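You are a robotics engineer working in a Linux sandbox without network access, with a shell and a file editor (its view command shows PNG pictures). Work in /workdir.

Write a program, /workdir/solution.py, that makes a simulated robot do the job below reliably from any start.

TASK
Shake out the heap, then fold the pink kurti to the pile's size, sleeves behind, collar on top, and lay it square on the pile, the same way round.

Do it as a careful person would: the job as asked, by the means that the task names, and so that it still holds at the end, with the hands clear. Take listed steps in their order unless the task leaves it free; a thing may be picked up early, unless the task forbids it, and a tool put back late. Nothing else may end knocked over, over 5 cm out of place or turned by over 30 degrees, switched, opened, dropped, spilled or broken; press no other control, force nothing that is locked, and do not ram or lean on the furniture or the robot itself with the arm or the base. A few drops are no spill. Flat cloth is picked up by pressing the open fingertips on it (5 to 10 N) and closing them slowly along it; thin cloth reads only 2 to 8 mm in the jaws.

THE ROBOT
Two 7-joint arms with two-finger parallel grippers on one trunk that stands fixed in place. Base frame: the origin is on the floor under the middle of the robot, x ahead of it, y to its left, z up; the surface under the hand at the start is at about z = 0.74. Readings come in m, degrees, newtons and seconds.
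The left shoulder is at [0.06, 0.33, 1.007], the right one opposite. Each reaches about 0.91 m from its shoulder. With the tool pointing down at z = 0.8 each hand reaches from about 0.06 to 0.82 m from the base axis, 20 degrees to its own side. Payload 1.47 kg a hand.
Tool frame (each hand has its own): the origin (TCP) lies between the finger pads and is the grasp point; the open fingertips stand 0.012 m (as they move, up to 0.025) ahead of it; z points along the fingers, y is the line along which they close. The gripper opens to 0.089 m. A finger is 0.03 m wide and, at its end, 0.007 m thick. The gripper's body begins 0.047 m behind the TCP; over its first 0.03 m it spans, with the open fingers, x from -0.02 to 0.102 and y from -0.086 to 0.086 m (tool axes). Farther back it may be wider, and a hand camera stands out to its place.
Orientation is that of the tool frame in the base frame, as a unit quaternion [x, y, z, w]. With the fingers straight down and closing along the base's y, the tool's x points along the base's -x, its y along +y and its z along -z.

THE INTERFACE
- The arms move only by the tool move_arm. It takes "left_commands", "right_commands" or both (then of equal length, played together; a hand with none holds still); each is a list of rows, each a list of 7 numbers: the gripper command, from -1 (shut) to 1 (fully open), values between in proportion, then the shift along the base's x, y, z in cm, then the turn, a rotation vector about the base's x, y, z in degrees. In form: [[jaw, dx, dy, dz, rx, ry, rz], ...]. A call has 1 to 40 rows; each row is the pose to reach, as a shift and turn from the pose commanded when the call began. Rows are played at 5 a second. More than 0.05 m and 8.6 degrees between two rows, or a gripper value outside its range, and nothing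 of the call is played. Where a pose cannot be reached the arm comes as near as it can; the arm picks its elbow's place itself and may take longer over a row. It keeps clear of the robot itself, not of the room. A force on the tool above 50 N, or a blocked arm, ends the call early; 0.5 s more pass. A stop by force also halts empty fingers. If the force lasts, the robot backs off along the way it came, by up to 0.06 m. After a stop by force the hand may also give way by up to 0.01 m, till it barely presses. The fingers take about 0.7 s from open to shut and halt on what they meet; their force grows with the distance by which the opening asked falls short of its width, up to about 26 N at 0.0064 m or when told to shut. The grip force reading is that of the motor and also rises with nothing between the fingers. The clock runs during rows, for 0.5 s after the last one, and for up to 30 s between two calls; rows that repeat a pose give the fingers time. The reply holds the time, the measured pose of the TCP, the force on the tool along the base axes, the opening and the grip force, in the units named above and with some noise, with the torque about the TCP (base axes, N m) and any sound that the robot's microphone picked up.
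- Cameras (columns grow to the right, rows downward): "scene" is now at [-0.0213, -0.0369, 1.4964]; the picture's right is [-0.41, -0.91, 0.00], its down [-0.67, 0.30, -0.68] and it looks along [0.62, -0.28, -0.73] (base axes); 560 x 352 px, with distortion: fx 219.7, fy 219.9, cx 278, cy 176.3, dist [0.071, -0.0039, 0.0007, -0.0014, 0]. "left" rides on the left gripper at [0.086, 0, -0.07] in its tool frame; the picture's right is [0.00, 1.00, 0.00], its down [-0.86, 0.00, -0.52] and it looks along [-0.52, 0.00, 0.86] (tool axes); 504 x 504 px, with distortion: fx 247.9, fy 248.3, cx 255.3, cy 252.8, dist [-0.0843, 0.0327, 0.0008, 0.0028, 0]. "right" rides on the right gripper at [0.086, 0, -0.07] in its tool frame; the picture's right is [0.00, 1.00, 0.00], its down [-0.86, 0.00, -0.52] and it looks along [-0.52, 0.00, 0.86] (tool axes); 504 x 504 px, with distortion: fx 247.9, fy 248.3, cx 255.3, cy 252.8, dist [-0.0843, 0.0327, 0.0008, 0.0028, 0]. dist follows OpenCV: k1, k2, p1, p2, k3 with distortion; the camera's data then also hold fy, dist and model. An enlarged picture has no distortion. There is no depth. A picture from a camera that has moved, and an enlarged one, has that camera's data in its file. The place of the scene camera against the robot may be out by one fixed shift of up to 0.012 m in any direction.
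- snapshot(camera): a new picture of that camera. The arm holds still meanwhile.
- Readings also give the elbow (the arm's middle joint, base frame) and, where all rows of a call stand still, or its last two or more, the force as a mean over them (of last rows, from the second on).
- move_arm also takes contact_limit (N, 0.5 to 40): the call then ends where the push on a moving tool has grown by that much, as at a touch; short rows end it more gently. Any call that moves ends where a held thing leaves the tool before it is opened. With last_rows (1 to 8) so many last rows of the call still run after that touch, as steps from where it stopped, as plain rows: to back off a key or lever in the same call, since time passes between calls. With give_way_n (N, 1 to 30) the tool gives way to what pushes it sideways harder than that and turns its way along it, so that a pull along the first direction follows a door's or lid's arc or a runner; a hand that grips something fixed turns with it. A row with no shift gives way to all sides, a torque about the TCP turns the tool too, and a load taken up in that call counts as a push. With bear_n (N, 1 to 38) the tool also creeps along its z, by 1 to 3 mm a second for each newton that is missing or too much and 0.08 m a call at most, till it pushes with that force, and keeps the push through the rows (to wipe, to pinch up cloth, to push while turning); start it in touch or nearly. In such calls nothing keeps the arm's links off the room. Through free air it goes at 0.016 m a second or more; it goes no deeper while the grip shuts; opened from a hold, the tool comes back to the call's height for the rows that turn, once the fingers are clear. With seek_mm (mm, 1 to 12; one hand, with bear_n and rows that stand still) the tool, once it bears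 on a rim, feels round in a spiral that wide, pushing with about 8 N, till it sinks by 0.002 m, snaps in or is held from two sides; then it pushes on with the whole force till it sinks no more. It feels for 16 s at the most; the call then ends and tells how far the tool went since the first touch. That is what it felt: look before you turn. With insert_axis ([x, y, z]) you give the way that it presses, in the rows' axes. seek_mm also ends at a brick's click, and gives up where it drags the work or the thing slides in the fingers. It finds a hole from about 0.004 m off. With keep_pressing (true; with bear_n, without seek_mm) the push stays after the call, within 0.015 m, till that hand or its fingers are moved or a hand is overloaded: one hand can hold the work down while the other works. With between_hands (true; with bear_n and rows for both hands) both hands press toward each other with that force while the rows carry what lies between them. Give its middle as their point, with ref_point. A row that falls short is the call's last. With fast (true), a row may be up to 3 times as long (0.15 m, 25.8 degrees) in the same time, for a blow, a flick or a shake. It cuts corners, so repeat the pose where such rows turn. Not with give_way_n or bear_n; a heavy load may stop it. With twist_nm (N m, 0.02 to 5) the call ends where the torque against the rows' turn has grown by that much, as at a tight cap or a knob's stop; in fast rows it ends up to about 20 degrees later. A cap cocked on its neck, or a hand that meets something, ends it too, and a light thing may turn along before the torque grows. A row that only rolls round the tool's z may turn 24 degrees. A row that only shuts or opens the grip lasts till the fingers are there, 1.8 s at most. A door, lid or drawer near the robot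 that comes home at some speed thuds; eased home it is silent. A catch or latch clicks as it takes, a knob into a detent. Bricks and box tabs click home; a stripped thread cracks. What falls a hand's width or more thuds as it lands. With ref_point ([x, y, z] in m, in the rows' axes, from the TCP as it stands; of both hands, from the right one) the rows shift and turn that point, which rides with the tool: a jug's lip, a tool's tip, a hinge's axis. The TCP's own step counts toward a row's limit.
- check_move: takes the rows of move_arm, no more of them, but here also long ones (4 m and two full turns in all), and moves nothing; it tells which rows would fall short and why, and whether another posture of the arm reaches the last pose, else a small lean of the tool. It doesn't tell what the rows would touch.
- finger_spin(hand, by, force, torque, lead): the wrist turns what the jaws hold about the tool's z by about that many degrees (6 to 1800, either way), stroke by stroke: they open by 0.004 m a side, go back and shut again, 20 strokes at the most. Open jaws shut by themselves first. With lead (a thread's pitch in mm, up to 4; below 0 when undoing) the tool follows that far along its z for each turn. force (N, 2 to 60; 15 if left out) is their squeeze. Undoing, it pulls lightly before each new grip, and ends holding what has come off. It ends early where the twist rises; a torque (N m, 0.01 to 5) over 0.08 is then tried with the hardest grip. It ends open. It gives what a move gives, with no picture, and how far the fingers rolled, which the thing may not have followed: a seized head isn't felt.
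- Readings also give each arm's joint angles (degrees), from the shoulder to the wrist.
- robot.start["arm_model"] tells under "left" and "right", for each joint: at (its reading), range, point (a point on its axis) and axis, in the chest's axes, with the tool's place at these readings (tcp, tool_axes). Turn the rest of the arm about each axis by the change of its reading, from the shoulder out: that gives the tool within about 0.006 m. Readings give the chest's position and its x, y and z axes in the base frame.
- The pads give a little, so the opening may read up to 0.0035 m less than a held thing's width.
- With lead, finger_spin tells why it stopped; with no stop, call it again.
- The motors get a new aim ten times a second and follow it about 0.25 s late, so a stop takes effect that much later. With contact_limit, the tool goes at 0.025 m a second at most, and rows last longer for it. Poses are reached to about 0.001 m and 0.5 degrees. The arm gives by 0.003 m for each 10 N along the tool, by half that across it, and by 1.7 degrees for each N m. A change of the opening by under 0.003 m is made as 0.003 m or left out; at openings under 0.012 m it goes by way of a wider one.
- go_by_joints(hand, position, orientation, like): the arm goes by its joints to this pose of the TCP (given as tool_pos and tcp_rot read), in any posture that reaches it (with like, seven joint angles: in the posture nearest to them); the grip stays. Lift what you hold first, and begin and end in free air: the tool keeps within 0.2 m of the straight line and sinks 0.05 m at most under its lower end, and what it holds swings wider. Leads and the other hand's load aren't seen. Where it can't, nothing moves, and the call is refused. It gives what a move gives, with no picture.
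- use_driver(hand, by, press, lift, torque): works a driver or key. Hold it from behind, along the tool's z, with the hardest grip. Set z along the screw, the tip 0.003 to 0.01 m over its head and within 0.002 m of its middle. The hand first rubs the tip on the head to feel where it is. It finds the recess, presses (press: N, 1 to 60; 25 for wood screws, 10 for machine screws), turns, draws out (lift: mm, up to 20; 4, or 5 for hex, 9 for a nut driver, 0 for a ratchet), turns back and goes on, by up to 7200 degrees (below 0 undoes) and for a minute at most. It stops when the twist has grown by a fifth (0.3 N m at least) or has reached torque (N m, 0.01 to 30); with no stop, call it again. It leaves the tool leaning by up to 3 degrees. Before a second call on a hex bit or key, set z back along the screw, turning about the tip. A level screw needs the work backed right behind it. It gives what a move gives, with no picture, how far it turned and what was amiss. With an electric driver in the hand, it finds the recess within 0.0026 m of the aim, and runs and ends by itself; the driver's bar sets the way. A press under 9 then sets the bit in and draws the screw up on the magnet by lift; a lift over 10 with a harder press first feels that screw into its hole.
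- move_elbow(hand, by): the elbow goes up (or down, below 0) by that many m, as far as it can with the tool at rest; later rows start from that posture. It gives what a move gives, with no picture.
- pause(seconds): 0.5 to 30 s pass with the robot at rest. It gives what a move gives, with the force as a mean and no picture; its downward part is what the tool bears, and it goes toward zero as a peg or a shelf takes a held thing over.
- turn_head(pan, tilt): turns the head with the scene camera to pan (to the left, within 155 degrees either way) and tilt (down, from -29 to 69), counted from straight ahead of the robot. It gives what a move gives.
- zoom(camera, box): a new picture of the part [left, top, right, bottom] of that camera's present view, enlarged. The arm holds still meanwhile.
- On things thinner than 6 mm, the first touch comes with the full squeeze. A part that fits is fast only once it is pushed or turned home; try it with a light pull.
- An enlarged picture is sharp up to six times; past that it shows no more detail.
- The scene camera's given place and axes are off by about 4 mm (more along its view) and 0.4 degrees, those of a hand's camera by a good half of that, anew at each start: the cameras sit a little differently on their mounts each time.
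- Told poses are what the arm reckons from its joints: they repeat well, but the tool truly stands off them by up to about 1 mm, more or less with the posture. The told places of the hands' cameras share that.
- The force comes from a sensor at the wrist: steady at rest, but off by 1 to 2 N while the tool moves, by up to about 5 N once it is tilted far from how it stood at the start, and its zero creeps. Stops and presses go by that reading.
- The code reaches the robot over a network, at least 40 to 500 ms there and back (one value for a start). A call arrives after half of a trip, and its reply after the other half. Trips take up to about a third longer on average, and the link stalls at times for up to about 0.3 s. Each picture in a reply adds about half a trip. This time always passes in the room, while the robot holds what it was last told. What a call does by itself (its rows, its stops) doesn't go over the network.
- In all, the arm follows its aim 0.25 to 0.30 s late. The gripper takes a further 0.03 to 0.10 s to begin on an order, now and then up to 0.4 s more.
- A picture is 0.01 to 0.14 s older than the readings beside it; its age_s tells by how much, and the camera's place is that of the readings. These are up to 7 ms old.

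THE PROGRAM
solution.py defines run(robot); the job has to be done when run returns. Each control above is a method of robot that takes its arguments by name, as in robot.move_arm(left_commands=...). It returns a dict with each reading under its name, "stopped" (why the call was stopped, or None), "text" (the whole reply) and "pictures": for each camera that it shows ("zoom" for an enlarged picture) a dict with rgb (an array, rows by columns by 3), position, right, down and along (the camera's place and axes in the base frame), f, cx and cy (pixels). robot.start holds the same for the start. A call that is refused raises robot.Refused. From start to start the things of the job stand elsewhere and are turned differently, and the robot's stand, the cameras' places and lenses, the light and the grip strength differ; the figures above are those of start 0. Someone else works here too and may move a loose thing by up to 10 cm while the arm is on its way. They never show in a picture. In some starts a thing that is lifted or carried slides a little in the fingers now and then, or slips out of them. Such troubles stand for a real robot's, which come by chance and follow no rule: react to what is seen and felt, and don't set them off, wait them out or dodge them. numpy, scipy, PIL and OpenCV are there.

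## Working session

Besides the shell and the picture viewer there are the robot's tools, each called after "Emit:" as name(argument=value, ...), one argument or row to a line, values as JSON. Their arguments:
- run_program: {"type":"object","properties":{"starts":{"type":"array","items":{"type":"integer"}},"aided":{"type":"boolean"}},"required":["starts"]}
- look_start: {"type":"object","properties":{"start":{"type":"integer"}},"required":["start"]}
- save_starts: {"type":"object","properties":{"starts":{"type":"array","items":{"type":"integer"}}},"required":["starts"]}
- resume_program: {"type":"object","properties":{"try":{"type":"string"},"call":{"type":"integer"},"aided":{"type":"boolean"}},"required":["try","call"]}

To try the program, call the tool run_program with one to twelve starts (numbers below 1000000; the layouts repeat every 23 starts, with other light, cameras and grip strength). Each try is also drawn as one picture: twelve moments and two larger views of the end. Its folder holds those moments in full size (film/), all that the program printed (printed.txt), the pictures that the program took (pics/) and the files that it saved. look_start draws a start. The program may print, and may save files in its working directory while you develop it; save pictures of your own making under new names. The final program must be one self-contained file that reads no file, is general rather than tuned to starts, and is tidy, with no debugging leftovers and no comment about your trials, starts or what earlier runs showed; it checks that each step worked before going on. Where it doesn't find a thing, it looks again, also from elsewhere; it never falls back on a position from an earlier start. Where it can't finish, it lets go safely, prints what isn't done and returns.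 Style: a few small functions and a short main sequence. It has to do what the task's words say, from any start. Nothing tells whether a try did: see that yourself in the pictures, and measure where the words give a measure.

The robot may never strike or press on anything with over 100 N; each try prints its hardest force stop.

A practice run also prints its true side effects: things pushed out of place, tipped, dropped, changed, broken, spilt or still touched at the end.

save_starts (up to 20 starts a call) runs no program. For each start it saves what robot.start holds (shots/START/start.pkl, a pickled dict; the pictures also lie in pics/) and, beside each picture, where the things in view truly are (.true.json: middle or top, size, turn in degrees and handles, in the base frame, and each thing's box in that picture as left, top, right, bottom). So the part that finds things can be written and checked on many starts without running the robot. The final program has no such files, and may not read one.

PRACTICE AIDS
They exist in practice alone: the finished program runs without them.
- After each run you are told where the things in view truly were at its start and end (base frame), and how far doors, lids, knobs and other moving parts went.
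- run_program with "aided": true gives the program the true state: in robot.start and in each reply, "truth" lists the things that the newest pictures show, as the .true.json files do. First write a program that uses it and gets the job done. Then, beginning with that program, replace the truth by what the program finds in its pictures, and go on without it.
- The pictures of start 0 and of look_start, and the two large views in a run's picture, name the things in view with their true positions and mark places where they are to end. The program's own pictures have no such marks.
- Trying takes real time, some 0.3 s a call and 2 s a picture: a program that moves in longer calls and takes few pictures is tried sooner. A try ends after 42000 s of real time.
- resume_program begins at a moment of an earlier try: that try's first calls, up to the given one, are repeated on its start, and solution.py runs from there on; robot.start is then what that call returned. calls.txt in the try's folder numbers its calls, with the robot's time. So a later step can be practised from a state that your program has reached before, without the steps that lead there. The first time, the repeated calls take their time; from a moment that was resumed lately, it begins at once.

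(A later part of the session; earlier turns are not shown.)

```bash
cd /workdir; ls; ls runs | tail -5; cat dev/final.sh; wc -l solution.py; sed -n 1,300p solution.py
```

```text
dev
pics
runs
shots
solution.py
start0
viz
022_start3
022_start6
022_start7
022_start8
022_start9
#!/bin/bash
cd /workdir/dev/src; cat a_head.py b_see.py b2_pile.py c_move.py d_act.py z_main.py | grep -v '#DEV' | cat -s | python3 -c "
import sys,re
s=sys.stdin.read()
s=re.sub(r'\n\n(?=(def |class |# -----))','\n\n\n',s)
s=re.sub(r'(# -----[^\n]*(?:\n#[^\n]*)*)\n\n\n',r'\1\n\n',s)
s=s.replace('\n\nPATTERN = draw','\n\n\nPATTERN = draw')
open('/workdir/solution.py','w').write(s)"
cd /tmp; python3 -c "import sys; sys.dont_write_bytecode=True; sys.path.insert(0,'/workdir'); import solution"; python3 -m pyflakes /workdir/solution.py 2>/dev/null; grep -n -E "say\(|X\[|TRUTH|note\(|tshow" /workdir/solution.py; wc -l /workdir/solution.py
861 solution.py
"""Shake out the pink kurti, fold it to the size of the pile and lay it on the pile."""
from contextlib import suppress
from types import SimpleNamespace

import cv2
import numpy as np
from scipy import ndimage
from scipy.spatial import cKDTree
from scipy.spatial.transform import Rotation

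HANDS = ("left", "right")
SIDE = {"left": 1, "right": -1}
OTHER = {"left": "right", "right": "left"}
SHOULDER = {"left": np.array([0.06, 0.33, 1.007]), "right": np.array([0.06, -0.33, 1.007])}
TABLE = 0.74
ATTEMPTS = 15
LAST_RETRY, LAST_LAY = 1200, 1800  # seconds on the robot's clock

# Top views cover the table with square cells: rows run along x, columns along y.
CELL = 0.002
CORNER = np.array([0.14, -0.52])
CELLS = CORNER + CELL * np.stack(np.mgrid[:430, :690], -1)

# Half of the kurti's pattern, as (down from the neck, out from the middle), and its edges' names.
HALF = np.array([(0.012, 0), (0.009, 0.03), (0, 0.053), (0.038, 0.133), (0.104, 0.249),
                 (0.19, 0.2), (0.179, 0.159), (0.424, 0.158), (0.424, 0)])
EDGES = ("neck", "neck", "shoulder", "sleeve", "sleeve", "sleeve", "side", "hem")
LENGTH = HALF[-1, 0]


class Mishap(Exception):
    """A step did not work."""


def heading(vector):
    return np.degrees(np.arctan2(vector[1], vector[0]))


def towards(angle):
    return np.array([np.cos(np.radians(angle)), np.sin(np.radians(angle))])


def turned(angle):
    """Rows: the direction of the angle, and the direction to the left of it."""
    return np.array([towards(angle), towards(angle + 90)])


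def frame(origin, angle, **more):
    """Axes on the table: `place` turns their coordinates into the robot's, `own` turns them back."""
    return SimpleNamespace(origin=origin, angle=wrap(angle), **more,
                           place=lambda points: origin + np.asarray(points) @ turned(angle),
                           own=lambda points: (points - origin) @ turned(angle).T)


def wrap(angle, period=360):
    return (angle + period / 2) % period - period / 2


def norm(vector):
    return np.linalg.norm(vector, axis=-1)


# ---------------------------------------------------------------- seeing

def top_view(picture, height):
    """A hand camera's picture on a level plane: which cells are seen, and their colours."""
    axes = np.array([picture[k] for k in ("right", "down", "along")])
    rays = (np.dstack([CELLS, np.full(CELLS.shape[:2], height)]) - picture["position"]) @ axes.T
    x, y = np.clip(np.moveaxis(rays[..., :2] / np.maximum(rays[..., 2:], 1e-3), -1, 0), -2, 2)
    k1, k2, p1, p2, k3 = picture["dist"]
    r2 = x * x + y * y
    bulge = 1 + k1 * r2 + k2 * r2 ** 2 + k3 * r2 ** 3
    col = picture["cx"] + picture["f"] * (x * bulge + 2 * p1 * x * y + p2 * (r2 + 2 * x * x))
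    row = picture["cy"] + picture["fy"] * (y * bulge + 2 * p2 * x * y + p1 * (r2 + 2 * y * y))
    image = np.asarray(picture["rgb"], np.float32)
    above_fingers = 0.57 * image.shape[0]
    seen = (r2 < 3) & (col > 1) & (col < image.shape[1] - 2) & (row > 1) & (row < above_fingers)
    rgb = cv2.remap(image, col.astype(np.float32), row.astype(np.float32), cv2.INTER_LINEAR)
    rgb = cv2.GaussianBlur(rgb, (0, 0), 0.6) + 4
    darkest = rgb[seen].min(1)
    rgb /= np.median(rgb[seen][darkest > 0.7 * np.percentile(darkest, 90)], axis=0)
    red, blue = np.log(rgb[..., 0] / rgb[..., 1]), np.log(rgb[..., 2] / rgb[..., 1])
    pink = seen & (red > 0.72) & (blue > 0.1)
    pink = seen & (red > 0.42) & (blue > 0) & grow(ndimage.binary_opening(pink), 0.004)
    return SimpleNamespace(seen=seen, pink=pink, yellow=seen & (red > -0.05) & (blue < -0.45),
                           warm=seen & (red > 0.1) & (blue < -0.1) & (rgb[..., 0] > 0.45))


def grow(mask, by):
    return cv2.distanceTransform((~mask).astype(np.uint8), cv2.DIST_L2, 5) <= by / CELL


def biggest(mask):
    labels, count = ndimage.label(mask)
    return labels == 1 + np.argmax(np.bincount(labels.ravel())[1:]) if count else mask


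def area(mask):
    return mask.sum() * CELL ** 2


def sample(image, points):
    cells = (np.asarray(points) - CORNER) / CELL
    return ndimage.map_coordinates(image.astype(np.float32), np.moveaxis(cells, -1, 0), order=1)


def find_cloth(view):
    """The kurti in a top view: its cells, its outline with outward normals, its embroidery."""
    pile = biggest(view.yellow)
    pile = grow(pile, 0.008) if area(pile) > 0.003 else np.zeros_like(pile)
    stitches = view.warm & ~pile & grow(view.pink, 0.008)
    mask = biggest(view.pink | stitches)
    if area(mask & view.pink) < 0.002:
        return None
    mask = ndimage.binary_fill_holes(mask)
    soft = cv2.GaussianBlur(mask.astype(np.float32), (0, 0), 2)
    contours = cv2.findContours(mask.astype(np.uint8), cv2.RETR_EXTERNAL, cv2.CHAIN_APPROX_NONE)[0]
    outline = CORNER + CELL * max(contours, key=len)[::2, 0, ::-1]
    normals = -np.stack([sample(slope, outline) for slope in np.gradient(soft)], -1)
    normals /= norm(normals)[:, None] + 1e-9
    in_view = sample(view.seen, outline + 0.006 * normals) > 0.9
    return SimpleNamespace(mask=mask, cells=CELLS[mask], middle=CELLS[mask].mean(0),
                           outline=outline[in_view], normals=normals[in_view], whole=in_view.all(),
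                           stitches=CELLS[stitches & ~view.pink & (soft > 0.9)])


def corners(cloth, radius=0.026):
    """Where the outline comes to a point: the tip, the way into the cloth, and how blunt it is."""
    tree = cKDTree(cloth.cells)
    near = tree.query_ball_point(cloth.outline, radius)
    blunt = np.array([len(cells) for cells in near]) * CELL ** 2 / (np.pi * radius ** 2)
    found = []
    for i in np.argsort(blunt):
        tip = cloth.outline[i]
        if (blunt[i] < 0.42 or not found) and all(norm(tip - c.tip) > 0.04 for c in found):
            inward = cloth.cells[near[i]].mean(0) - tip
            found.append(SimpleNamespace(tip=tip, inward=inward / norm(inward), blunt=blunt[i]))
    return found


def draw_pattern():
    """Points along the pattern's edges, with their outward normals and their edges' names."""
    points, normals, names = [], [], []
    for a, b, name in zip(HALF, HALF[1:], EDGES):
        count = int(norm(b - a) / 0.005)
        for side in (1, -1):
            points += [(a + (b - a) * (k + 0.5) / count) * (1, side) for k in range(count)]
            normals += [towards(heading(b - a) + 90) * (1, side)] * count
            names += [name] * count
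    shape = np.vstack([HALF, HALF[-2:0:-1] * (1, -1)]).astype(np.float32)
    grid = np.mgrid[0:LENGTH:0.008, -0.248:0.25:0.008].reshape(2, -1).T
    inside = grid[[cv2.pointPolygonTest(shape, tuple(p), True) > 0.006 for p in grid]]
    return SimpleNamespace(points=np.array(points), normals=np.array(normals),
                           names=np.array(names), inside=inside)


PATTERN = draw_pattern()


def rough_fits(cloth, weights, keep=16):
    """Places (neck, angle) of the pattern for which much of the outline votes."""
    found = []
    for angle in range(0, 360, 8):
        axes = turned(angle)
        i, j = np.nonzero((PATTERN.normals @ axes @ cloth.normals.T > 0.94) & (weights > 0)[:, None])
        necks = cloth.outline[j] - PATTERN.points[i] @ axes - cloth.middle
        votes = np.histogram2d(*necks.T, bins=120, range=[(-0.48, 0.48)] * 2, weights=weights[i])[0]
        votes = ndimage.gaussian_filter(votes, 0.9)
        peaks = np.argwhere((votes == ndimage.maximum_filter(votes, 7)) & (votes > 0.6 * votes.max()))
        found += [(votes[tuple(p)], cloth.middle - 0.476 + 0.008 * p, angle) for p in peaks]
    kept = []
    for _, neck, angle in sorted(found, key=lambda f: -f[0]):
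        if len(kept) < keep and all(norm(neck - n) > 0.06 or abs(wrap(angle - a)) > 20 for n, a in kept):
            kept.append((neck, angle))
    return kept


def refine_fit(cloth, weights, neck, angle):
    """Slide the pattern on to the outline. Tells also how well each of its points lies there."""
    tree = cKDTree(np.hstack([cloth.outline, 0.018 * cloth.normals]))
    for reach in (0.02, 0.016, 0.013, 0.011, 0.01, 0.01, 0.01, 0.01):
        arms, normals = PATTERN.points @ turned(angle), PATTERN.normals @ turned(angle)
        apart, nearest = tree.query(np.hstack([neck + arms, 0.018 * normals]))
        met = np.exp(-0.5 * (apart / reach) ** 2)
        rows = np.c_[normals, arms[:, 0] * normals[:, 1] - arms[:, 1] * normals[:, 0]]
        gaps = ((cloth.outline[nearest] - neck - arms) * normals).sum(1)
        weighted = rows.T * met * weights
        step = np.linalg.solve(weighted @ rows + np.diag([0.5, 0.5, 0.01]), weighted @ gaps)
        neck, angle = neck + step[:2], angle + np.degrees(step[2])
    return frame(neck, angle, met=met)


def fit_pattern(cloth, end):
    """The best place of the pattern's collar end or hem end on a cloth that may be partly folded."""
    down = PATTERN.points[:, 0]
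    if end == "collar":
        weights = np.select([down < 0.04, down < 0.192, down < 0.3], [2.0, 1.0, 0.5], 0.15)
        inside = PATTERN.inside[(PATTERN.inside[:, 0] < 0.2) & (abs(PATTERN.inside[:, 1]) < 0.13)]
    else:
        weights = np.select([down > 0.42, down > 0.28, down > 0.192], [1.0, 1.0, 0.5], 0.0)
        inside = PATTERN.inside[PATTERN.inside[:, 0] > 0.28]
    fits = [refine_fit(cloth, weights, *rough) for rough in rough_fits(cloth, weights)]
    for fit in fits:
        stitches = fit.own(cloth.stitches)
        on_chest = (abs(stitches[:, 0] - 0.155) < 0.1) & (abs(stitches[:, 1]) < 0.075)
        fit.face_up = on_chest.sum() > 30
        fit.filled = sample(cloth.mask, fit.place(inside)).mean()
        fit.score = fit.met @ weights / weights.sum() - (1 - fit.filled)
        if end == "collar":
            fit.score += 0.3 * (on_chest.sum() - (~on_chest).sum()) / max(len(stitches), 400)
    return max(fits, key=lambda fit: fit.score)


def flat_fit(cloth):
    """The pattern's place if the kurti lies flat and face down with its collar near, else None."""
    rough = fit_pattern(cloth, "collar")
    fit = refine_fit(cloth, np.where(PATTERN.names == "sleeve", 0.1, 1.0), rough.origin, rough.angle)
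    body = PATTERN.inside[abs(PATTERN.inside[:, 1]) < 0.15]
    edges = [fit.met[PATTERN.names == name].mean() for name in ("neck", "shoulder", "side", "hem")]
    out = fit.own(cloth.cells)[:, 1]
    flat = (sample(cloth.mask, fit.place(body)).mean() > 0.96 and min(edges) > 0.55
            and min(-out.min(), out.max()) > 0.176)
    return fit if flat and not rough.face_up and abs(fit.angle) < 30 else None


def extent(points):
    """Rows: the least and the greatest coordinates, leaving out a few stray points."""
    return np.percentile(points, [0.03, 99.97], axis=0)


def measure_pile(pictures):
    """The pile's top garment from two pictures: its level, middle, collar's heading and size."""
    views = [top_view(picture, TABLE) for picture in pictures]
    masks = [ndimage.binary_fill_holes(biggest(view.yellow)) for view in views]
    if any(area(mask) < 0.02 or (grow(mask, 0.004) & ~view.seen).any() for mask, view in zip(masks, views)):
        return None
    eyes = [np.array(picture["position"]) for picture in pictures]
    rays = [np.append(CELLS[mask].mean(0), TABLE) - eye for mask, eye in zip(masks, eyes)]
    share = np.linalg.lstsq(np.c_[rays[0], -rays[1]], eyes[1] - eyes[0], rcond=None)[0]
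    cells = np.vstack([eye[:2] + s * (CELLS[mask] - eye[:2]) for mask, eye, s in zip(masks, eyes, share)])
    size = lambda angle: np.ptp(extent(cells @ turned(angle).T), axis=0)
    angle = max(min(range(90), key=lambda a: size(a).prod()) + np.array([0, 90]), key=lambda a: size(a)[0])
    middle = extent(cells @ turned(angle).T).mean(0) @ turned(angle)
    along = (cells - middle) @ towards(angle)
    rim = size(angle)[0] / 2 - 0.012
    if (along > rim).sum() > (along < -rim).sum():  # the collar end has a notch and sloping corners
        angle += 180
    length, width = size(angle) + (0.01, 0.008)  # with the rounded edges, which lie in shadow
    return frame(middle, angle, level=(eyes[0] + share[0] * rays[0])[2], length=length, width=width)


def chest_frame(cloth, fit):
    """Axes that start at the collar end and run down the middle of the chest, once its sides are folded."""
    cells = fit.own(cloth.cells)
    top = np.percentile(cells[:, 0], 0.3)
    downs = np.arange(0.05, 0.19, 0.01)
    middles = [extent(cells[abs(cells[:, 0] - top - down) < 0.005])[:, 1].mean() for down in downs]
    slope, aside = np.polyfit(downs, middles, 1)
    return frame(fit.place((top, aside)), fit.angle + np.degrees(slope))


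# ---------------------------------------------------------------- moving
# A pose is an array: the fingertips' middle (3), the heading of the hand's camera side (1),
# the fingers' lean toward x and y in degrees (2), and the gap between the fingers (1).

def pose(spot, z, camera=0.0, lean=(0.0, 0.0), gap=0.0):
    return np.array([*spot, z, camera, *lean, gap], float)


def tool_turn(p):
    return (Rotation.from_rotvec([p[5], -p[4], 0], degrees=True)
            * Rotation.from_euler("xz", [180, p[3]], degrees=True))


def tips_ahead(gap):
    """How far the fingertips stand ahead of the tool's centre point; they swing on an arc."""
    return np.sqrt(0.055 ** 2 - (gap / 2 - 0.009) ** 2) - 0.03


def tool_centre(p):
    return p[:3] - tool_turn(p).apply([0, 0, tips_ahead(p[6])])


def overreach(hand, p):
    """1 where the wrist would be too far out or at the shelf, -1 where too near, else 0."""
    fingers = tool_turn(p).apply([0, 0, 1.0])
    wrist = p[:3] - 0.27 * fingers
    out = wrist - SHOULDER[hand]
    span = np.hypot(out @ fingers, norm(np.cross(out, fingers)) - 0.076)
    at_shelf = wrist[0] > np.interp(wrist[2], [1.14, 1.26], [0.8, 0.55])
    return 1 if span > 0.615 or at_shelf else -1 if span < 0.16 else 0


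def within_reach(hand, p):
    """The same pose, leant away from or toward the shoulder as far as the arm needs."""
    p = p.copy()
    for _ in range(40):
        wrong = overreach(hand, p)
        if not wrong:
            break
```

```bash
cd /workdir; sed -n 300,600p solution.py
```

```text
            break
        p[4:6] += 2 * wrong * towards(heading(p[:3] - SHOULDER[hand]))
    return p


class Arms:
    """Moves both arms through poses and keeps the latest readings."""

    def __init__(self, robot):
        self.robot = robot
        self.poses = {hand: pose((0, 0), 0, -180, gap=0.089) for hand in HANDS}
        self.take(robot.start)

    def take(self, reply):
        """Go on from where a reply finds the hands."""
        self.reading = reply
        for hand, old in self.poses.items():
            turn = Rotation.from_quat(reply[hand + "_tcp_rot"])
            fingers = turn.apply([0, 0, 1.0])
            lean = np.degrees(np.arccos(np.clip(-fingers[2], -1, 1))) * towards(heading(fingers))
            upright = Rotation.from_rotvec([-lean[1], lean[0], 0], degrees=True) * turn
            camera = old[3] + wrap(heading(upright.apply([1.0, 0, 0])) - old[3])
            tips = np.array(reply[hand + "_tool_pos"]) + fingers * tips_ahead(old[6])
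            self.poses[hand] = pose(tips[:2], tips[2], camera, lean, old[6])

    def here(self, hand, by=(0, 0, 0), gap=None):
        p = self.poses[hand].copy()
        p[:3] += by
        p[6] = p[6] if gap is None else gap
        return p

    def rows_to(self, start, goals, step, turn, rows):
        """Poses for each hand, in step with each other, from the start to the goals."""
        shares = np.linspace(0, 1, 17)
        ways = {h: np.array([p] + [within_reach(h, p + s * (goals.get(h, p) - p)) for s in shares[1:]])
                for h, p in start.items()}
        efforts = [np.maximum(norm(d[:, :3]) / step, (norm(d[:, 3:6]) + 0.1 * norm(d[:, 4:6])) / turn)
                   for d in (np.diff(way, axis=0) for way in ways.values())]
        effort = np.r_[0, np.cumsum(np.max(efforts, axis=0) + 1e-3)]
        marks = np.linspace(0, effort[-1], max(rows, int(effort[-1]) + 1) + 1)[1:]
        return {h: list(np.array([np.interp(marks, effort, part) for part in way.T]).T)
                for h, way in ways.items()}

    def go(self, *legs, step=0.04, rows=1, **options):
        """Move through legs, each a dict of poses by hand, at most `step` metres to a row."""
        fast = step > 0.045
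        paths = {hand: [self.poses[hand]] for hand in HANDS if any(hand in leg for leg in legs)}
        for leg in legs:
            ends = {hand: path[-1] for hand, path in paths.items()}
            for hand, more in self.rows_to(ends, leg, step, 22 if fast else 7.5, rows).items():
                paths[hand] += more
        for first in range(1, max(map(len, paths.values())), 40):
            self.play({h: path[first:first + 40] for h, path in paths.items()}, fast=fast, **options)

    def play(self, paths, **options):
        for hand, path in paths.items():
            now = self.poses[hand]
            options[hand + "_commands"] = [
                [2 * p[6] / 0.089 - 1, *100 * (tool_centre(p) - tool_centre(now)),
                 *(tool_turn(p) * tool_turn(now).inv()).as_rotvec(degrees=True)] for p in path]
        reply = self.robot.move_arm(**options)
        self.poses.update({hand: path[-1] for hand, path in paths.items()})
        self.take(reply)
        astray = any(norm(self.poses[hand][:3] - path[-1][:3]) > 0.025 for hand, path in paths.items())
        feeling = "bear_n" in options or "contact_limit" in options
        if (reply["stopped"] or astray) and not feeling:
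            raise Mishap(reply["stopped"] or "an arm fell short")

    def go_by_joints(self, hand, p, like):
        goal = dict(hand=hand, position=list(tool_centre(p)), orientation=list(tool_turn(p).as_quat()), like=like)
        try:
            self.take(self.robot.go_by_joints(**goal))
        except self.robot.Refused:  # no way from here: try from the goal itself
            self.go({hand: p}, step=0.1)
            self.take(self.robot.go_by_joints(**goal))

    def holds(self, hand):
        return self.poses[hand][6] < 0.012 and self.reading[hand + "_opening"] > 0.0008

    def picture(self, hand):
        reply = self.robot.snapshot(camera=hand)
        return reply["pictures"][hand]

    def look(self, hand, height=TABLE + 0.004):
        return top_view(self.picture(hand), height)


# ---------------------------------------------------------------- looking round

WORK = np.array([0.46, 0.32])  # the middle of the free part of the table
REST = {"left": pose((0.3, 0.66), 0.98, 20, gap=0.089), "right": pose((0.45, -0.02), 1.0, 0, gap=0.089)}
ELBOW_UP = {"left": [0, -32, 0, 105, 0, 94, 0], "right": [0, -3, 40, 115, 2, 68, 37]}
OFF_WALL_AT_HEAP = [35, 35, -45, 112, 0, 45, -90]  # postures that keep the right forearm off the wall
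OFF_WALL_AT_PILE = [-45, -10, 80, 115, 2, 68, 37]
FAST = 0.12


def viewpoint(spot, z=1.22):
    """The pose that puts a hand's camera straight above a spot."""
    return pose(np.asarray(spot) - (0.07, 0), z, 0, (12, 0), 0.089)


def settle(arms, hand, p):
    """Bring a free hand to a pose, with the elbow up."""
    if arms.poses[hand][2] < 1.4:
        arms.go({hand: p}, step=FAST)
    if abs(np.subtract(arms.reading[hand + "_joint angles"], ELBOW_UP[hand])[:3]).max() > 25:
        arms.go_by_joints(hand, p, ELBOW_UP[hand])


def raise_right_arm(arms):
    """Leave the whole table to the left arm."""
    if arms.poses["right"][2] < 1.4:
        settle(arms, "right", REST["right"])
        arms.go_by_joints("right", pose((0.364, -0.33), 1.51, 0, (50, 0), 0.089), [0, -25, 0, 60, 0, 95, 0])


def survey(arms):
    """The kurti, if it lies on the free part of the table."""
    settle(arms, "left", viewpoint(WORK))
    cloth = find_cloth(arms.look("left"))
    if cloth and not cloth.whole and cloth.middle[1] > 0.1:
        arms.go({"left": viewpoint(np.clip(cloth.middle, (0.36, 0.2), (0.56, 0.45)))}, step=FAST)
        cloth = find_cloth(arms.look("left"))
    return cloth if cloth and cloth.middle[1] > 0.1 else None


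def search(arms):
    """The kurti, wherever it lies."""
    glimpses = []
    for view in (pose((0.4, -0.24), 1.05, 0, (40, 0), 0.089), viewpoint((0.44, -0.14), 1.2)):
        arms.go({"left": REST["left"], "right": view}, step=FAST)
        cloth = find_cloth(arms.look("right"))
        if cloth and cloth.whole and cloth.middle[1] < 0.1:
            return cloth
        glimpses.append(cloth)
    settle(arms, "right", REST["right"])
    glimpses = [cloth for cloth in glimpses + [survey(arms)] if cloth]
    if not glimpses:
        raise Mishap("the kurti is not to be seen")
    return max(glimpses, key=lambda cloth: len(cloth.cells))


def find_pile(arms):
    """The pile, as the left hand's camera sees it from two places."""
    raise_right_arm(arms)
    for x, z in ((0.41, 1.15), (0.5, 1.2), (0.34, 1.2)):
        pictures = []
        for y in (-0.18, 0.06):
            arms.go({"left": viewpoint((x, y), z)}, step=FAST)
            pictures.append(arms.picture("left"))
        pile = measure_pile(pictures)
        if pile and abs(pile.angle) < 60:
            settle(arms, "left", viewpoint(WORK))
            return pile
    raise Mishap("no pile is to be seen with its collar away from the robot")


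# ---------------------------------------------------------------- handling cloth

def grip_pose(hand, spot, closing, z=TABLE, gap=0.05):
    """A pose with both fingertips level, closing as nearly along `closing` as the arm's reach allows."""
    outward = heading(spot - SHOULDER[hand][:2])
    options = []
    for off in range(-90, 91, 10):
        camera = outward + wrap(closing + 90 + off - outward, 180)
        for lean in range(-20, 50, 4):
            p = pose(spot, z, camera, lean * towards(camera), gap)
            if not overreach(hand, p) and not overreach(hand, p + [0, 0, 0.06, 0, 0, 0, 0]):
                options.append((abs(off) + 2 * abs(lean), p))
    if not options:
        raise Mishap("the cloth is out of reach")
    return min(options, key=lambda option: option[0])[1]


def raised(poses, by):
    return {hand: p + [0, 0, by, 0, 0, 0, 0] for hand, p in poses.items()}


def check_hold(arms, hands):
    if not all(arms.holds(hand) for hand in hands):
        raise Mishap("the cloth is not in the fingers")


def pinch(arms, grips):
    """Press the open fingertips on the cloth and close them along it."""
    arms.go(raised(grips, 0.12), raised(grips, 0.08), step=FAST)
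    arms.go(raised(grips, 0.007), contact_limit=6)
    still = {hand: arms.here(hand) for hand in grips}
    arms.go(still, {hand: arms.here(hand, gap=0) for hand in grips}, rows=3, bear_n=7)
    check_hold(arms, grips)


def pinch_pair(arms, spots, closings):
    pairs = sorted(zip(spots, closings), key=lambda pair: -pair[0][1])
    pinch(arms, {hand: grip_pose(hand, *pair) for hand, pair in zip(HANDS, pairs)})


def let_go(arms, hands, gap=0.05):
    check_hold(arms, hands)
    opened = {hand: arms.here(hand, gap=gap) for hand in hands}
    arms.go(opened, opened, raised(opened, 0.08))


def shake(arms, hands):
    still = {hand: arms.here(hand) for hand in hands}
    up = {hand: arms.here(hand, (-0.02, 0, 0.09)) for hand in hands}
    arms.go(*[up, still] * 3, step=0.14)
    check_hold(arms, hands)


def part_hands(arms):
    arms.go({"left": arms.here("left", (0.04, 0.14, 0.1)), "right": arms.here("right", (0.1, 0.02, 0.08))}, step=FAST)


def recover(arms):
    """After a mishap: lift the hands and open them, but for one that still holds. Tells which."""
    holder = next((hand for hand in HANDS if arms.holds(hand)), None)
    opened = {hand: arms.here(hand, gap=0 if hand == holder else 0.05) for hand in HANDS}
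    arms.go(opened, opened, {hand: pose(p[:2], max(p[2], 0.9), p[3], p[4:6], p[6]) for hand, p in opened.items()})
    if norm(arms.poses["left"][:3] - arms.poses["right"][:3]) < 0.22:
        part_hands(arms)
    if holder != "left":
        arms.go({"left": REST["left"]}, step=FAST)
    return holder


def put_down(arms):
    """Lower what is still held, let go, and take the hands away."""
    holder = recover(arms)
    if holder:
        low = arms.here(holder)
        low[2] = TABLE + 0.08
        arms.go({holder: low})
        let_go(arms, [holder])


# ---------------------------------------------------------------- shaking out

def pick_up(arms, cloth):
    """Take the kurti by its middle with the left hand, or where that does not reach, by the near
    corner that sticks out most with the right one. Tells the hand."""
    inmost = CELLS.reshape(-1, 2)[np.argmax(ndimage.distance_transform_edt(cloth.mask))]
    if norm(inmost - SHOULDER["left"][:2]) < 0.68:
        raise_right_arm(arms)
        pinch(arms, {"left": grip_pose("left", inmost, 90)})
        return "left"
    corner = max(corners(cloth), key=lambda c: (c.tip[0] < cloth.middle[0], norm(c.tip - cloth.middle) - 0.2 * c.blunt))
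    spot = corner.tip + np.random.uniform(0.03, 0.038) * corner.inward
    grip = pose(np.maximum(spot, (0, -0.44)), TABLE, 90, (0, -15), 0.05)
    arms.go({"left": REST["left"], "right": pose((0.45, -0.2), 0.98, 90, gap=0.05)}, step=FAST)
    arms.go_by_joints("right", grip + [0, 0, 0.12, 0, 0, 0, 0], OFF_WALL_AT_HEAP)
    pinch(arms, {"right": grip})
    return "right"


def hang_and_trail(arms, hand):
    """Shake the cloth hanging from one hand, then trail it across the table."""
    far, near = np.array([(0.4, 0.44), (0.42, 0.05)] if hand == "right" else [(0.42, 0.19), (0.36, 0.6)])
    start = arms.here(hand)
    high = np.clip(start[:2], (0.44, -0.25), (0.5, 0.5))
    camera = 50 if hand == "right" else 0
    arms.go({hand: pose((start[:2] + high) / 2, max(start[2], 0.98), start[3], start[4:6])},
            {hand: pose(high, 1.27, camera)}, step=0.1)
    if hand == "right":
        arms.go({"left": REST["left"], "right": pose(far, 1.23, camera)}, step=0.1)
    else:
        arms.go({"left": pose(far, 1.23, camera)}, step=0.1)
        settle(arms, "right", REST["right"])
    shake(arms, [hand])
    arms.go({hand: pose(far, 1.19, camera)}, {hand: pose(near + (far - near) / 4, 0.86, camera / 2)},
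            {hand: pose(near, 0.82, camera / 2)}, step=0.06)
    check_hold(arms, [hand])


def take_far_corner(arms, hand):
    """Shake the cloth in one hand, and pinch the corner that hung lowest with the other."""
    hang_and_trail(arms, hand)
    free = OTHER[hand]
    arms.go({free: viewpoint(WORK + (-0.04, 0.1 if free == "left" else -0.2), 1.15)}, step=FAST)
    cloth = find_cloth(arms.look(free))
    if not cloth:
        raise Mishap("the kurti is not to be seen")
    corner = max(corners(cloth), key=lambda c: norm(c.tip - arms.poses[hand][:2]))
    pinch(arms, {free: grip_pose(free, corner.tip + 0.022 * corner.inward, heading(corner.inward) + 90)})


def both(arms, middle, z, line, width):
    """Poses of two hands that hold an edge level; `line` is its heading from right to left."""
    turn = wrap(line - heading(arms.poses["left"][:2] - arms.poses["right"][:2]))
    return {hand: pose(middle + SIDE[hand] * width / 2 * towards(line), z,
                       np.clip(arms.poses[hand][3] + turn, -95, 130)) for hand in HANDS}


def lay_out(arms, drop, end, trail, stretch=False):
    """Lift the edge that both hands hold, shake it, and lay it down at `end`
    with the `drop` of cloth that hangs from it toward the heading `trail`."""
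    line = 90 + wrap(trail, 180)
    apart = lambda: norm(arms.poses["left"][:3] - arms.poses["right"][:3]) - 0.015
    aloft = lambda width: both(arms, np.array([0.42, end[1]]), TABLE + drop + 0.05, line, width)
    width = apart()
```

```bash
cd /workdir; sed -n 600,870p solution.py
```

```text
    width = apart()
    arms.go(raised({hand: arms.here(hand) for hand in HANDS}, 0.08), aloft(width), step=0.09)
    if stretch:
        arms.go(aloft(0.5), contact_limit=2.5)
        width = apart()
        arms.go(aloft(width))
    check_hold(arms, HANDS)
    shake(arms, HANDS)
    at = lambda back, height: both(arms, end + back * towards(trail), TABLE + height, line, width)
    back, touch = (drop + 0.02, drop - 0.01) if stretch else (drop + 0.04, drop + 0.02)
    arms.go(*[at(back, drop + 0.05)] * 5, at(back, touch), at(0.06, 0.025), at(0, 0.01), step=0.06)
    let_go(arms, HANDS)


def lay_by_corners(arms, hand, any_spot=True):
    """Lay the cloth out by two far corners. From any spot, the hands first change over to a corner."""
    if any_spot:
        take_far_corner(arms, hand)
        let_go(arms, [hand])
        arms.go({hand: REST[hand]}, step=FAST)
        hand = OTHER[hand]
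    take_far_corner(arms, hand)
    lay_out(arms, 0.33, np.array([0.31, 0.355]), -6, stretch=True)


def lay_by_tips(arms, tips):
    if norm(tips[0].tip - tips[1].tip) < 0.2:
        raise Mishap("no two corners lie far enough apart")
    pinch_pair(arms, [c.tip + 0.018 * c.inward for c in tips], [heading(c.inward) + 90 for c in tips])
    lay_out(arms, 0.33, np.array([0.31, 0.355]), -6, stretch=True)


def lay_by_hem(arms, cloth, fit):
    nearest = [np.argmin(norm(cloth.outline - fit.place((LENGTH + 0.01, side * 0.132)))) for side in (1, -1)]
    pinch_pair(arms, cloth.outline[nearest] - 0.012 * cloth.normals[nearest], [fit.angle + 90] * 2)
    lay_out(arms, 0.41, np.array([0.68, 0.31]), 174)


def lay_again(arms, cloth, lays):
    """Lay the kurti out by the end that lies well, which smooths the other end. Tells how it did."""
    hem, collar, tips = fit_pattern(cloth, "hem"), fit_pattern(cloth, "collar"), corners(cloth)
    cuffs = [min(tips, key=lambda c: norm(c.tip - collar.place((0.147, side * 0.225)))) for side in (1, -1)]
    wrong_way_round = collar.score > 0.55 and collar.face_up == (abs(collar.angle) < 90)
    if not wrong_way_round:
        if hem.score > 0.74 and lays[-3:] != ["hem"] * 3:
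            lay_by_hem(arms, cloth, hem)
            return "hem"
        if collar.score > 0.45 and lays[-1] not in ("cuffs", "mishap"):
            lay_by_tips(arms, cuffs)
            return "cuffs"
        if lays[-1] == "corners":  # laid by a diagonal, it is a triangle with a third corner for its apex
            apex = max(tips, key=lambda c: c.tip @ towards(-6))
            lay_by_tips(arms, [apex, max(tips, key=lambda c: norm(c.tip - apex.tip))])
            return "apex"
    corner = min(cuffs if collar.score > 0.55 else tips, key=lambda c: c.tip[1])  # it comes to lie on the left
    raise_right_arm(arms)
    pinch(arms, {"left": grip_pose("left", corner.tip + 0.022 * corner.inward, heading(corner.inward) + 90)})
    lay_by_corners(arms, "left", any_spot=collar.score < 0.55)
    return "corners"


def shake_out(arms, holder, lays):
    """Shake the kurti and lay it out, again and again, until it lies flat and face down."""
    while arms.reading["t"] < LAST_LAY:
        cloth = None
        if lays and not holder:
            settle(arms, "right", REST["right"])
            cloth = survey(arms)
        fit = cloth and flat_fit(cloth)
        if fit:
            return fit
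        if cloth:
            lays.append(lay_again(arms, cloth, lays))
        else:
            holder = holder or pick_up(arms, search(arms))
            lay_by_corners(arms, holder, any_spot=bool(lays) or holder == "left")
            holder = None
            lays.append("corners")
    raise Mishap("the kurti does not lie flat")


# ---------------------------------------------------------------- folding and stacking

def see_kurti(arms):
    cloth = survey(arms)
    if not cloth:
        raise Mishap("the kurti is not to be seen")
    return cloth


def fold_over(arms, spot, goal, height, gap, scoop=0):
    """Pinch an edge of the cloth and carry it over to the goal in an arc. Looks at the result."""
    way = goal - spot
    grip = grip_pose("left", spot, heading(way), gap=gap)
    grip[4:6] += scoop * towards(heading(way))
    pinch(arms, {"left": grip})
    at = lambda share, rise: {"left": pose(spot + share * way, TABLE + height + rise * norm(way), grip[3])}
    arms.go(at(0.15, 0.25), at(0.5, 0.42), step=0.03)
    arms.go(at(0.85, 0.25), at(1, 0), step=0.03)
    let_go(arms, ["left"], 0.03)
    return see_kurti(arms)


def fold_sleeve(arms, cloth, fit, side, crease):
    """Fold one side over by its sleeve; once more if that still sticks out."""
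    for _ in range(2):
        cells = fit.own(cloth.cells) * (1, side)
        chest = cells[cells[:, 0] < cells[:, 0].min() + 0.24]
        if chest[:, 1].max() < crease + 0.013:
            break
        spot = chest[chest[:, 1] > chest[:, 1].max() - 0.03].mean(0)
        goal = spot - (0, max(2 * (spot[1] - crease), 0.04))
        cloth = fold_over(arms, fit.place(spot * (1, side)), fit.place(goal * (1, side)), 0.012, 0.03)
    return cloth


def fold_corner(arms, cloth, fit, side, crease):
    """Bring one corner of the hem nearly to the middle, which straightens the crease of that side."""
    for limit in (crease - 0.005, crease + 0.015):
        cells = fit.own(cloth.cells) * (1, side)
        hem = cells[cells[:, 0] > cells[:, 0].max() - 0.1]
        if hem[:, 1].max() < limit:
            break
        spot = hem[np.argmax(hem.sum(1))] - (0.018, 0.016)
        goal = np.array([max(spot[0], LENGTH - 0.034), 0.014])
        cloth = fold_over(arms, fit.place(spot * (1, side)), fit.place(goal * (1, side)), 0.008, 0.04)
    return cloth


def fold_sides(arms, fit, pile):
    """Fold both sides with their sleeves on to the back, to a strip as wide as the pile."""
    cloth = see_kurti(arms)
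    for side in (-1, 1):
        cloth = fold_sleeve(arms, cloth, fit, side, pile.width / 2 + 0.005)
        cloth = fold_corner(arms, cloth, fit, side, pile.width / 2 + 0.005)
    check_shape(fit.own(cloth.cells), (LENGTH + 0.01, pile.width - 0.005), 0.025)
    return cloth, chest_frame(cloth, fit)


def fold_hem(arms, cloth, chest, pile):
    """Fold the hem up on to the back, to a packet as long as the pile."""
    cells = chest.own(cloth.cells)
    across = extent(cells[cells[:, 0] > cells[:, 0].max() - 0.055])[:, 1].mean()
    spot = cells[abs(cells[:, 1] - across) < 0.015, 0].max() - 0.03
    goal = 2 * (pile.length - 0.005) - spot
    fold_over(arms, chest.place((spot, across)), chest.place((goal, 0)), 0.016, 0.05, scoop=6)


def check_shape(cells, size, slack):
    """The cells have to fill a rectangle of that size."""
    found = np.ptp(extent(cells), axis=0)
    if abs(found - size).max() > slack or len(cells) * CELL ** 2 < 0.78 * found.prod():
        raise Mishap("the fold is not square or not of the pile's size")


def bulge(cells):
    """How far anything sticks out of the sides or the fold of the packet on the pile."""
    out = []
    for axis, sign in ((1, 1), (1, -1), (0, -1)):
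        bands = ((cells[:, 1 - axis] - cells[:, 1 - axis].min()) / 0.008).astype(int)
        edge = ndimage.maximum(sign * cells[:, axis], bands, np.unique(bands))
        out.append(np.max(edge) - np.median(edge))
    return max(out)


def side_by_side(middle, angle, z, gap=0.0, apart=0.12, tilt=0):
    """Poses of two hands close together, closing along `angle`, their cameras outward."""
    left = towards(angle + 90)
    return {hand: pose(middle + SIDE[hand] * apart / 2 * left, z, min(angle + 90 * SIDE[hand], 100),
                       -(3 * SIDE[hand] + tilt) * left, gap) for hand in HANDS}


def lift_packet(arms, chest, pile):
    """Lift the packet by all layers of its fold. Tells how far from its middle the hands hold it."""
    cloth = see_kurti(arms)
    check_shape(chest.own(cloth.cells), (pile.length - 0.005, pile.width - 0.005), 0.022)
    chest = chest_frame(cloth, chest)
    cells = chest.own(cloth.cells)
    fold = np.mean([cells[abs(cells[:, 1] - across) < 0.02, 0].max() for across in (-0.06, 0.06)])
    at = lambda down, up, *more: side_by_side(chest.place((down, -0.004)), chest.angle, TABLE + up, *more)
    settle(arms, "right", REST["right"])
    arms.go_by_joints("right", REST["right"], OFF_WALL_AT_PILE)
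    arms.go(at(fold, 0.2, 0.05, 0.3), step=FAST)
    held = fold - 0.015
    pinch(arms, at(held, 0.005, 0.05))
    if min(arms.reading[hand + "_opening"] for hand in HANDS) < 0.005:  # not all layers yet
        let_go(arms, HANDS)
        held -= 0.008
        pinch(arms, at(held, 0.005, 0.05))
    arms.go(at(fold - 0.033, 0.08), at(0.06, 0.24), at(0.12, 0.32), step=0.045)
    check_hold(arms, HANDS)
    return held - fold / 2


def stack(arms, chest, pile):
    """Lay the packet on the pile collar first, which turns it face up, and brush its fold down."""
    end = 0.01 - lift_packet(arms, chest, pile)
    at = lambda along, up, gap=0: side_by_side(pile.place((along, 0.003)), pile.angle, pile.level + up, gap, tilt=5)
    arms.go(at(0.13, 0.28), step=0.045)
    arms.go(*[at(0.13, 0.28)] * 3, at(0.13, 0.21), at(-0.02, 0.06), at(end, 0.04), step=0.03)
    check_hold(arms, HANDS)
    arms.go(*[at(end, 0.04, 0.05)] * 2, at(end - 0.045, 0.04, 0.05), at(end - 0.045, 0.12, 0.05), step=0.02)
    part_hands(arms)


def pat(arms, pile):
    """Press the packet flat along its fold and over the sleeves."""
    raise_right_arm(arms)
    for along in (-0.095, -0.06, 0.03):
        for across in (-0.022, 0.022):
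            above = {"left": pose(pile.place((along, across)), pile.level + 0.065, pile.angle, gap=0.089)}
            arms.go(raised(above, 0.02), above, step=FAST)
            arms.go(raised(above, -0.07), contact_limit=8)
            arms.go(above)


def check_stack(arms, pile):
    """The kurti has to cover the pile edge to edge, with its embroidered front up and in the middle."""
    arms.go({"left": viewpoint(pile.origin, 1.17)}, step=FAST)
    view = arms.look("left", pile.level + 0.02)
    mask = ndimage.binary_fill_holes(biggest(view.pink))
    stitches = view.warm & ndimage.binary_erosion(mask, iterations=3)
    if area(mask) < 0.02 or stitches.sum() < 30:
        raise Mishap("the kurti is not face up on the pile")
    cells = pile.own(CELLS[mask])
    overhang = extent(cells) * [[-1], [1]] - np.array([pile.length, pile.width]) / 2
    aside = pile.own(CELLS[stitches])[:, 1].mean() - extent(cells)[:, 1].mean()
    check_shape(cells, (pile.length, pile.width), 0.022)
    if (overhang.max() > 0.015 or overhang.min() < -0.02 or bulge(cells) > 0.014 or abs(aside) > 0.018
            or area(view.yellow & ~grow(mask, 0.024)) > 0.0004):
        raise Mishap("the kurti is not square on the pile")


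# ---------------------------------------------------------------- the job

def do_job(arms, holder, lays):
    fit = shake_out(arms, holder, lays)
    pile = find_pile(arms)
    cloth, chest = fold_sides(arms, fit, pile)
    fold_hem(arms, cloth, chest, pile)
    pile = find_pile(arms)
    stack(arms, chest, pile)
    pat(arms, pile)
    check_stack(arms, pile)


def run(robot):
    arms, lays = Arms(robot), []
    for attempt in range(ATTEMPTS):
        try:
            do_job(arms, recover(arms) if attempt else None, lays)
            print("Done: the kurti lies folded on the pile.")
            return
        except (Mishap, robot.Refused) as trouble:
            print(f"At {arms.reading['t']:.0f} s: {trouble}")
            if lays:
                lays.append("mishap")
            if arms.reading["t"] > LAST_RETRY and not any(map(arms.holds, HANDS)):
                break
    with suppress(Mishap, robot.Refused):
        put_down(arms)
    print("Not done: the kurti is not folded neatly on the pile.")
```

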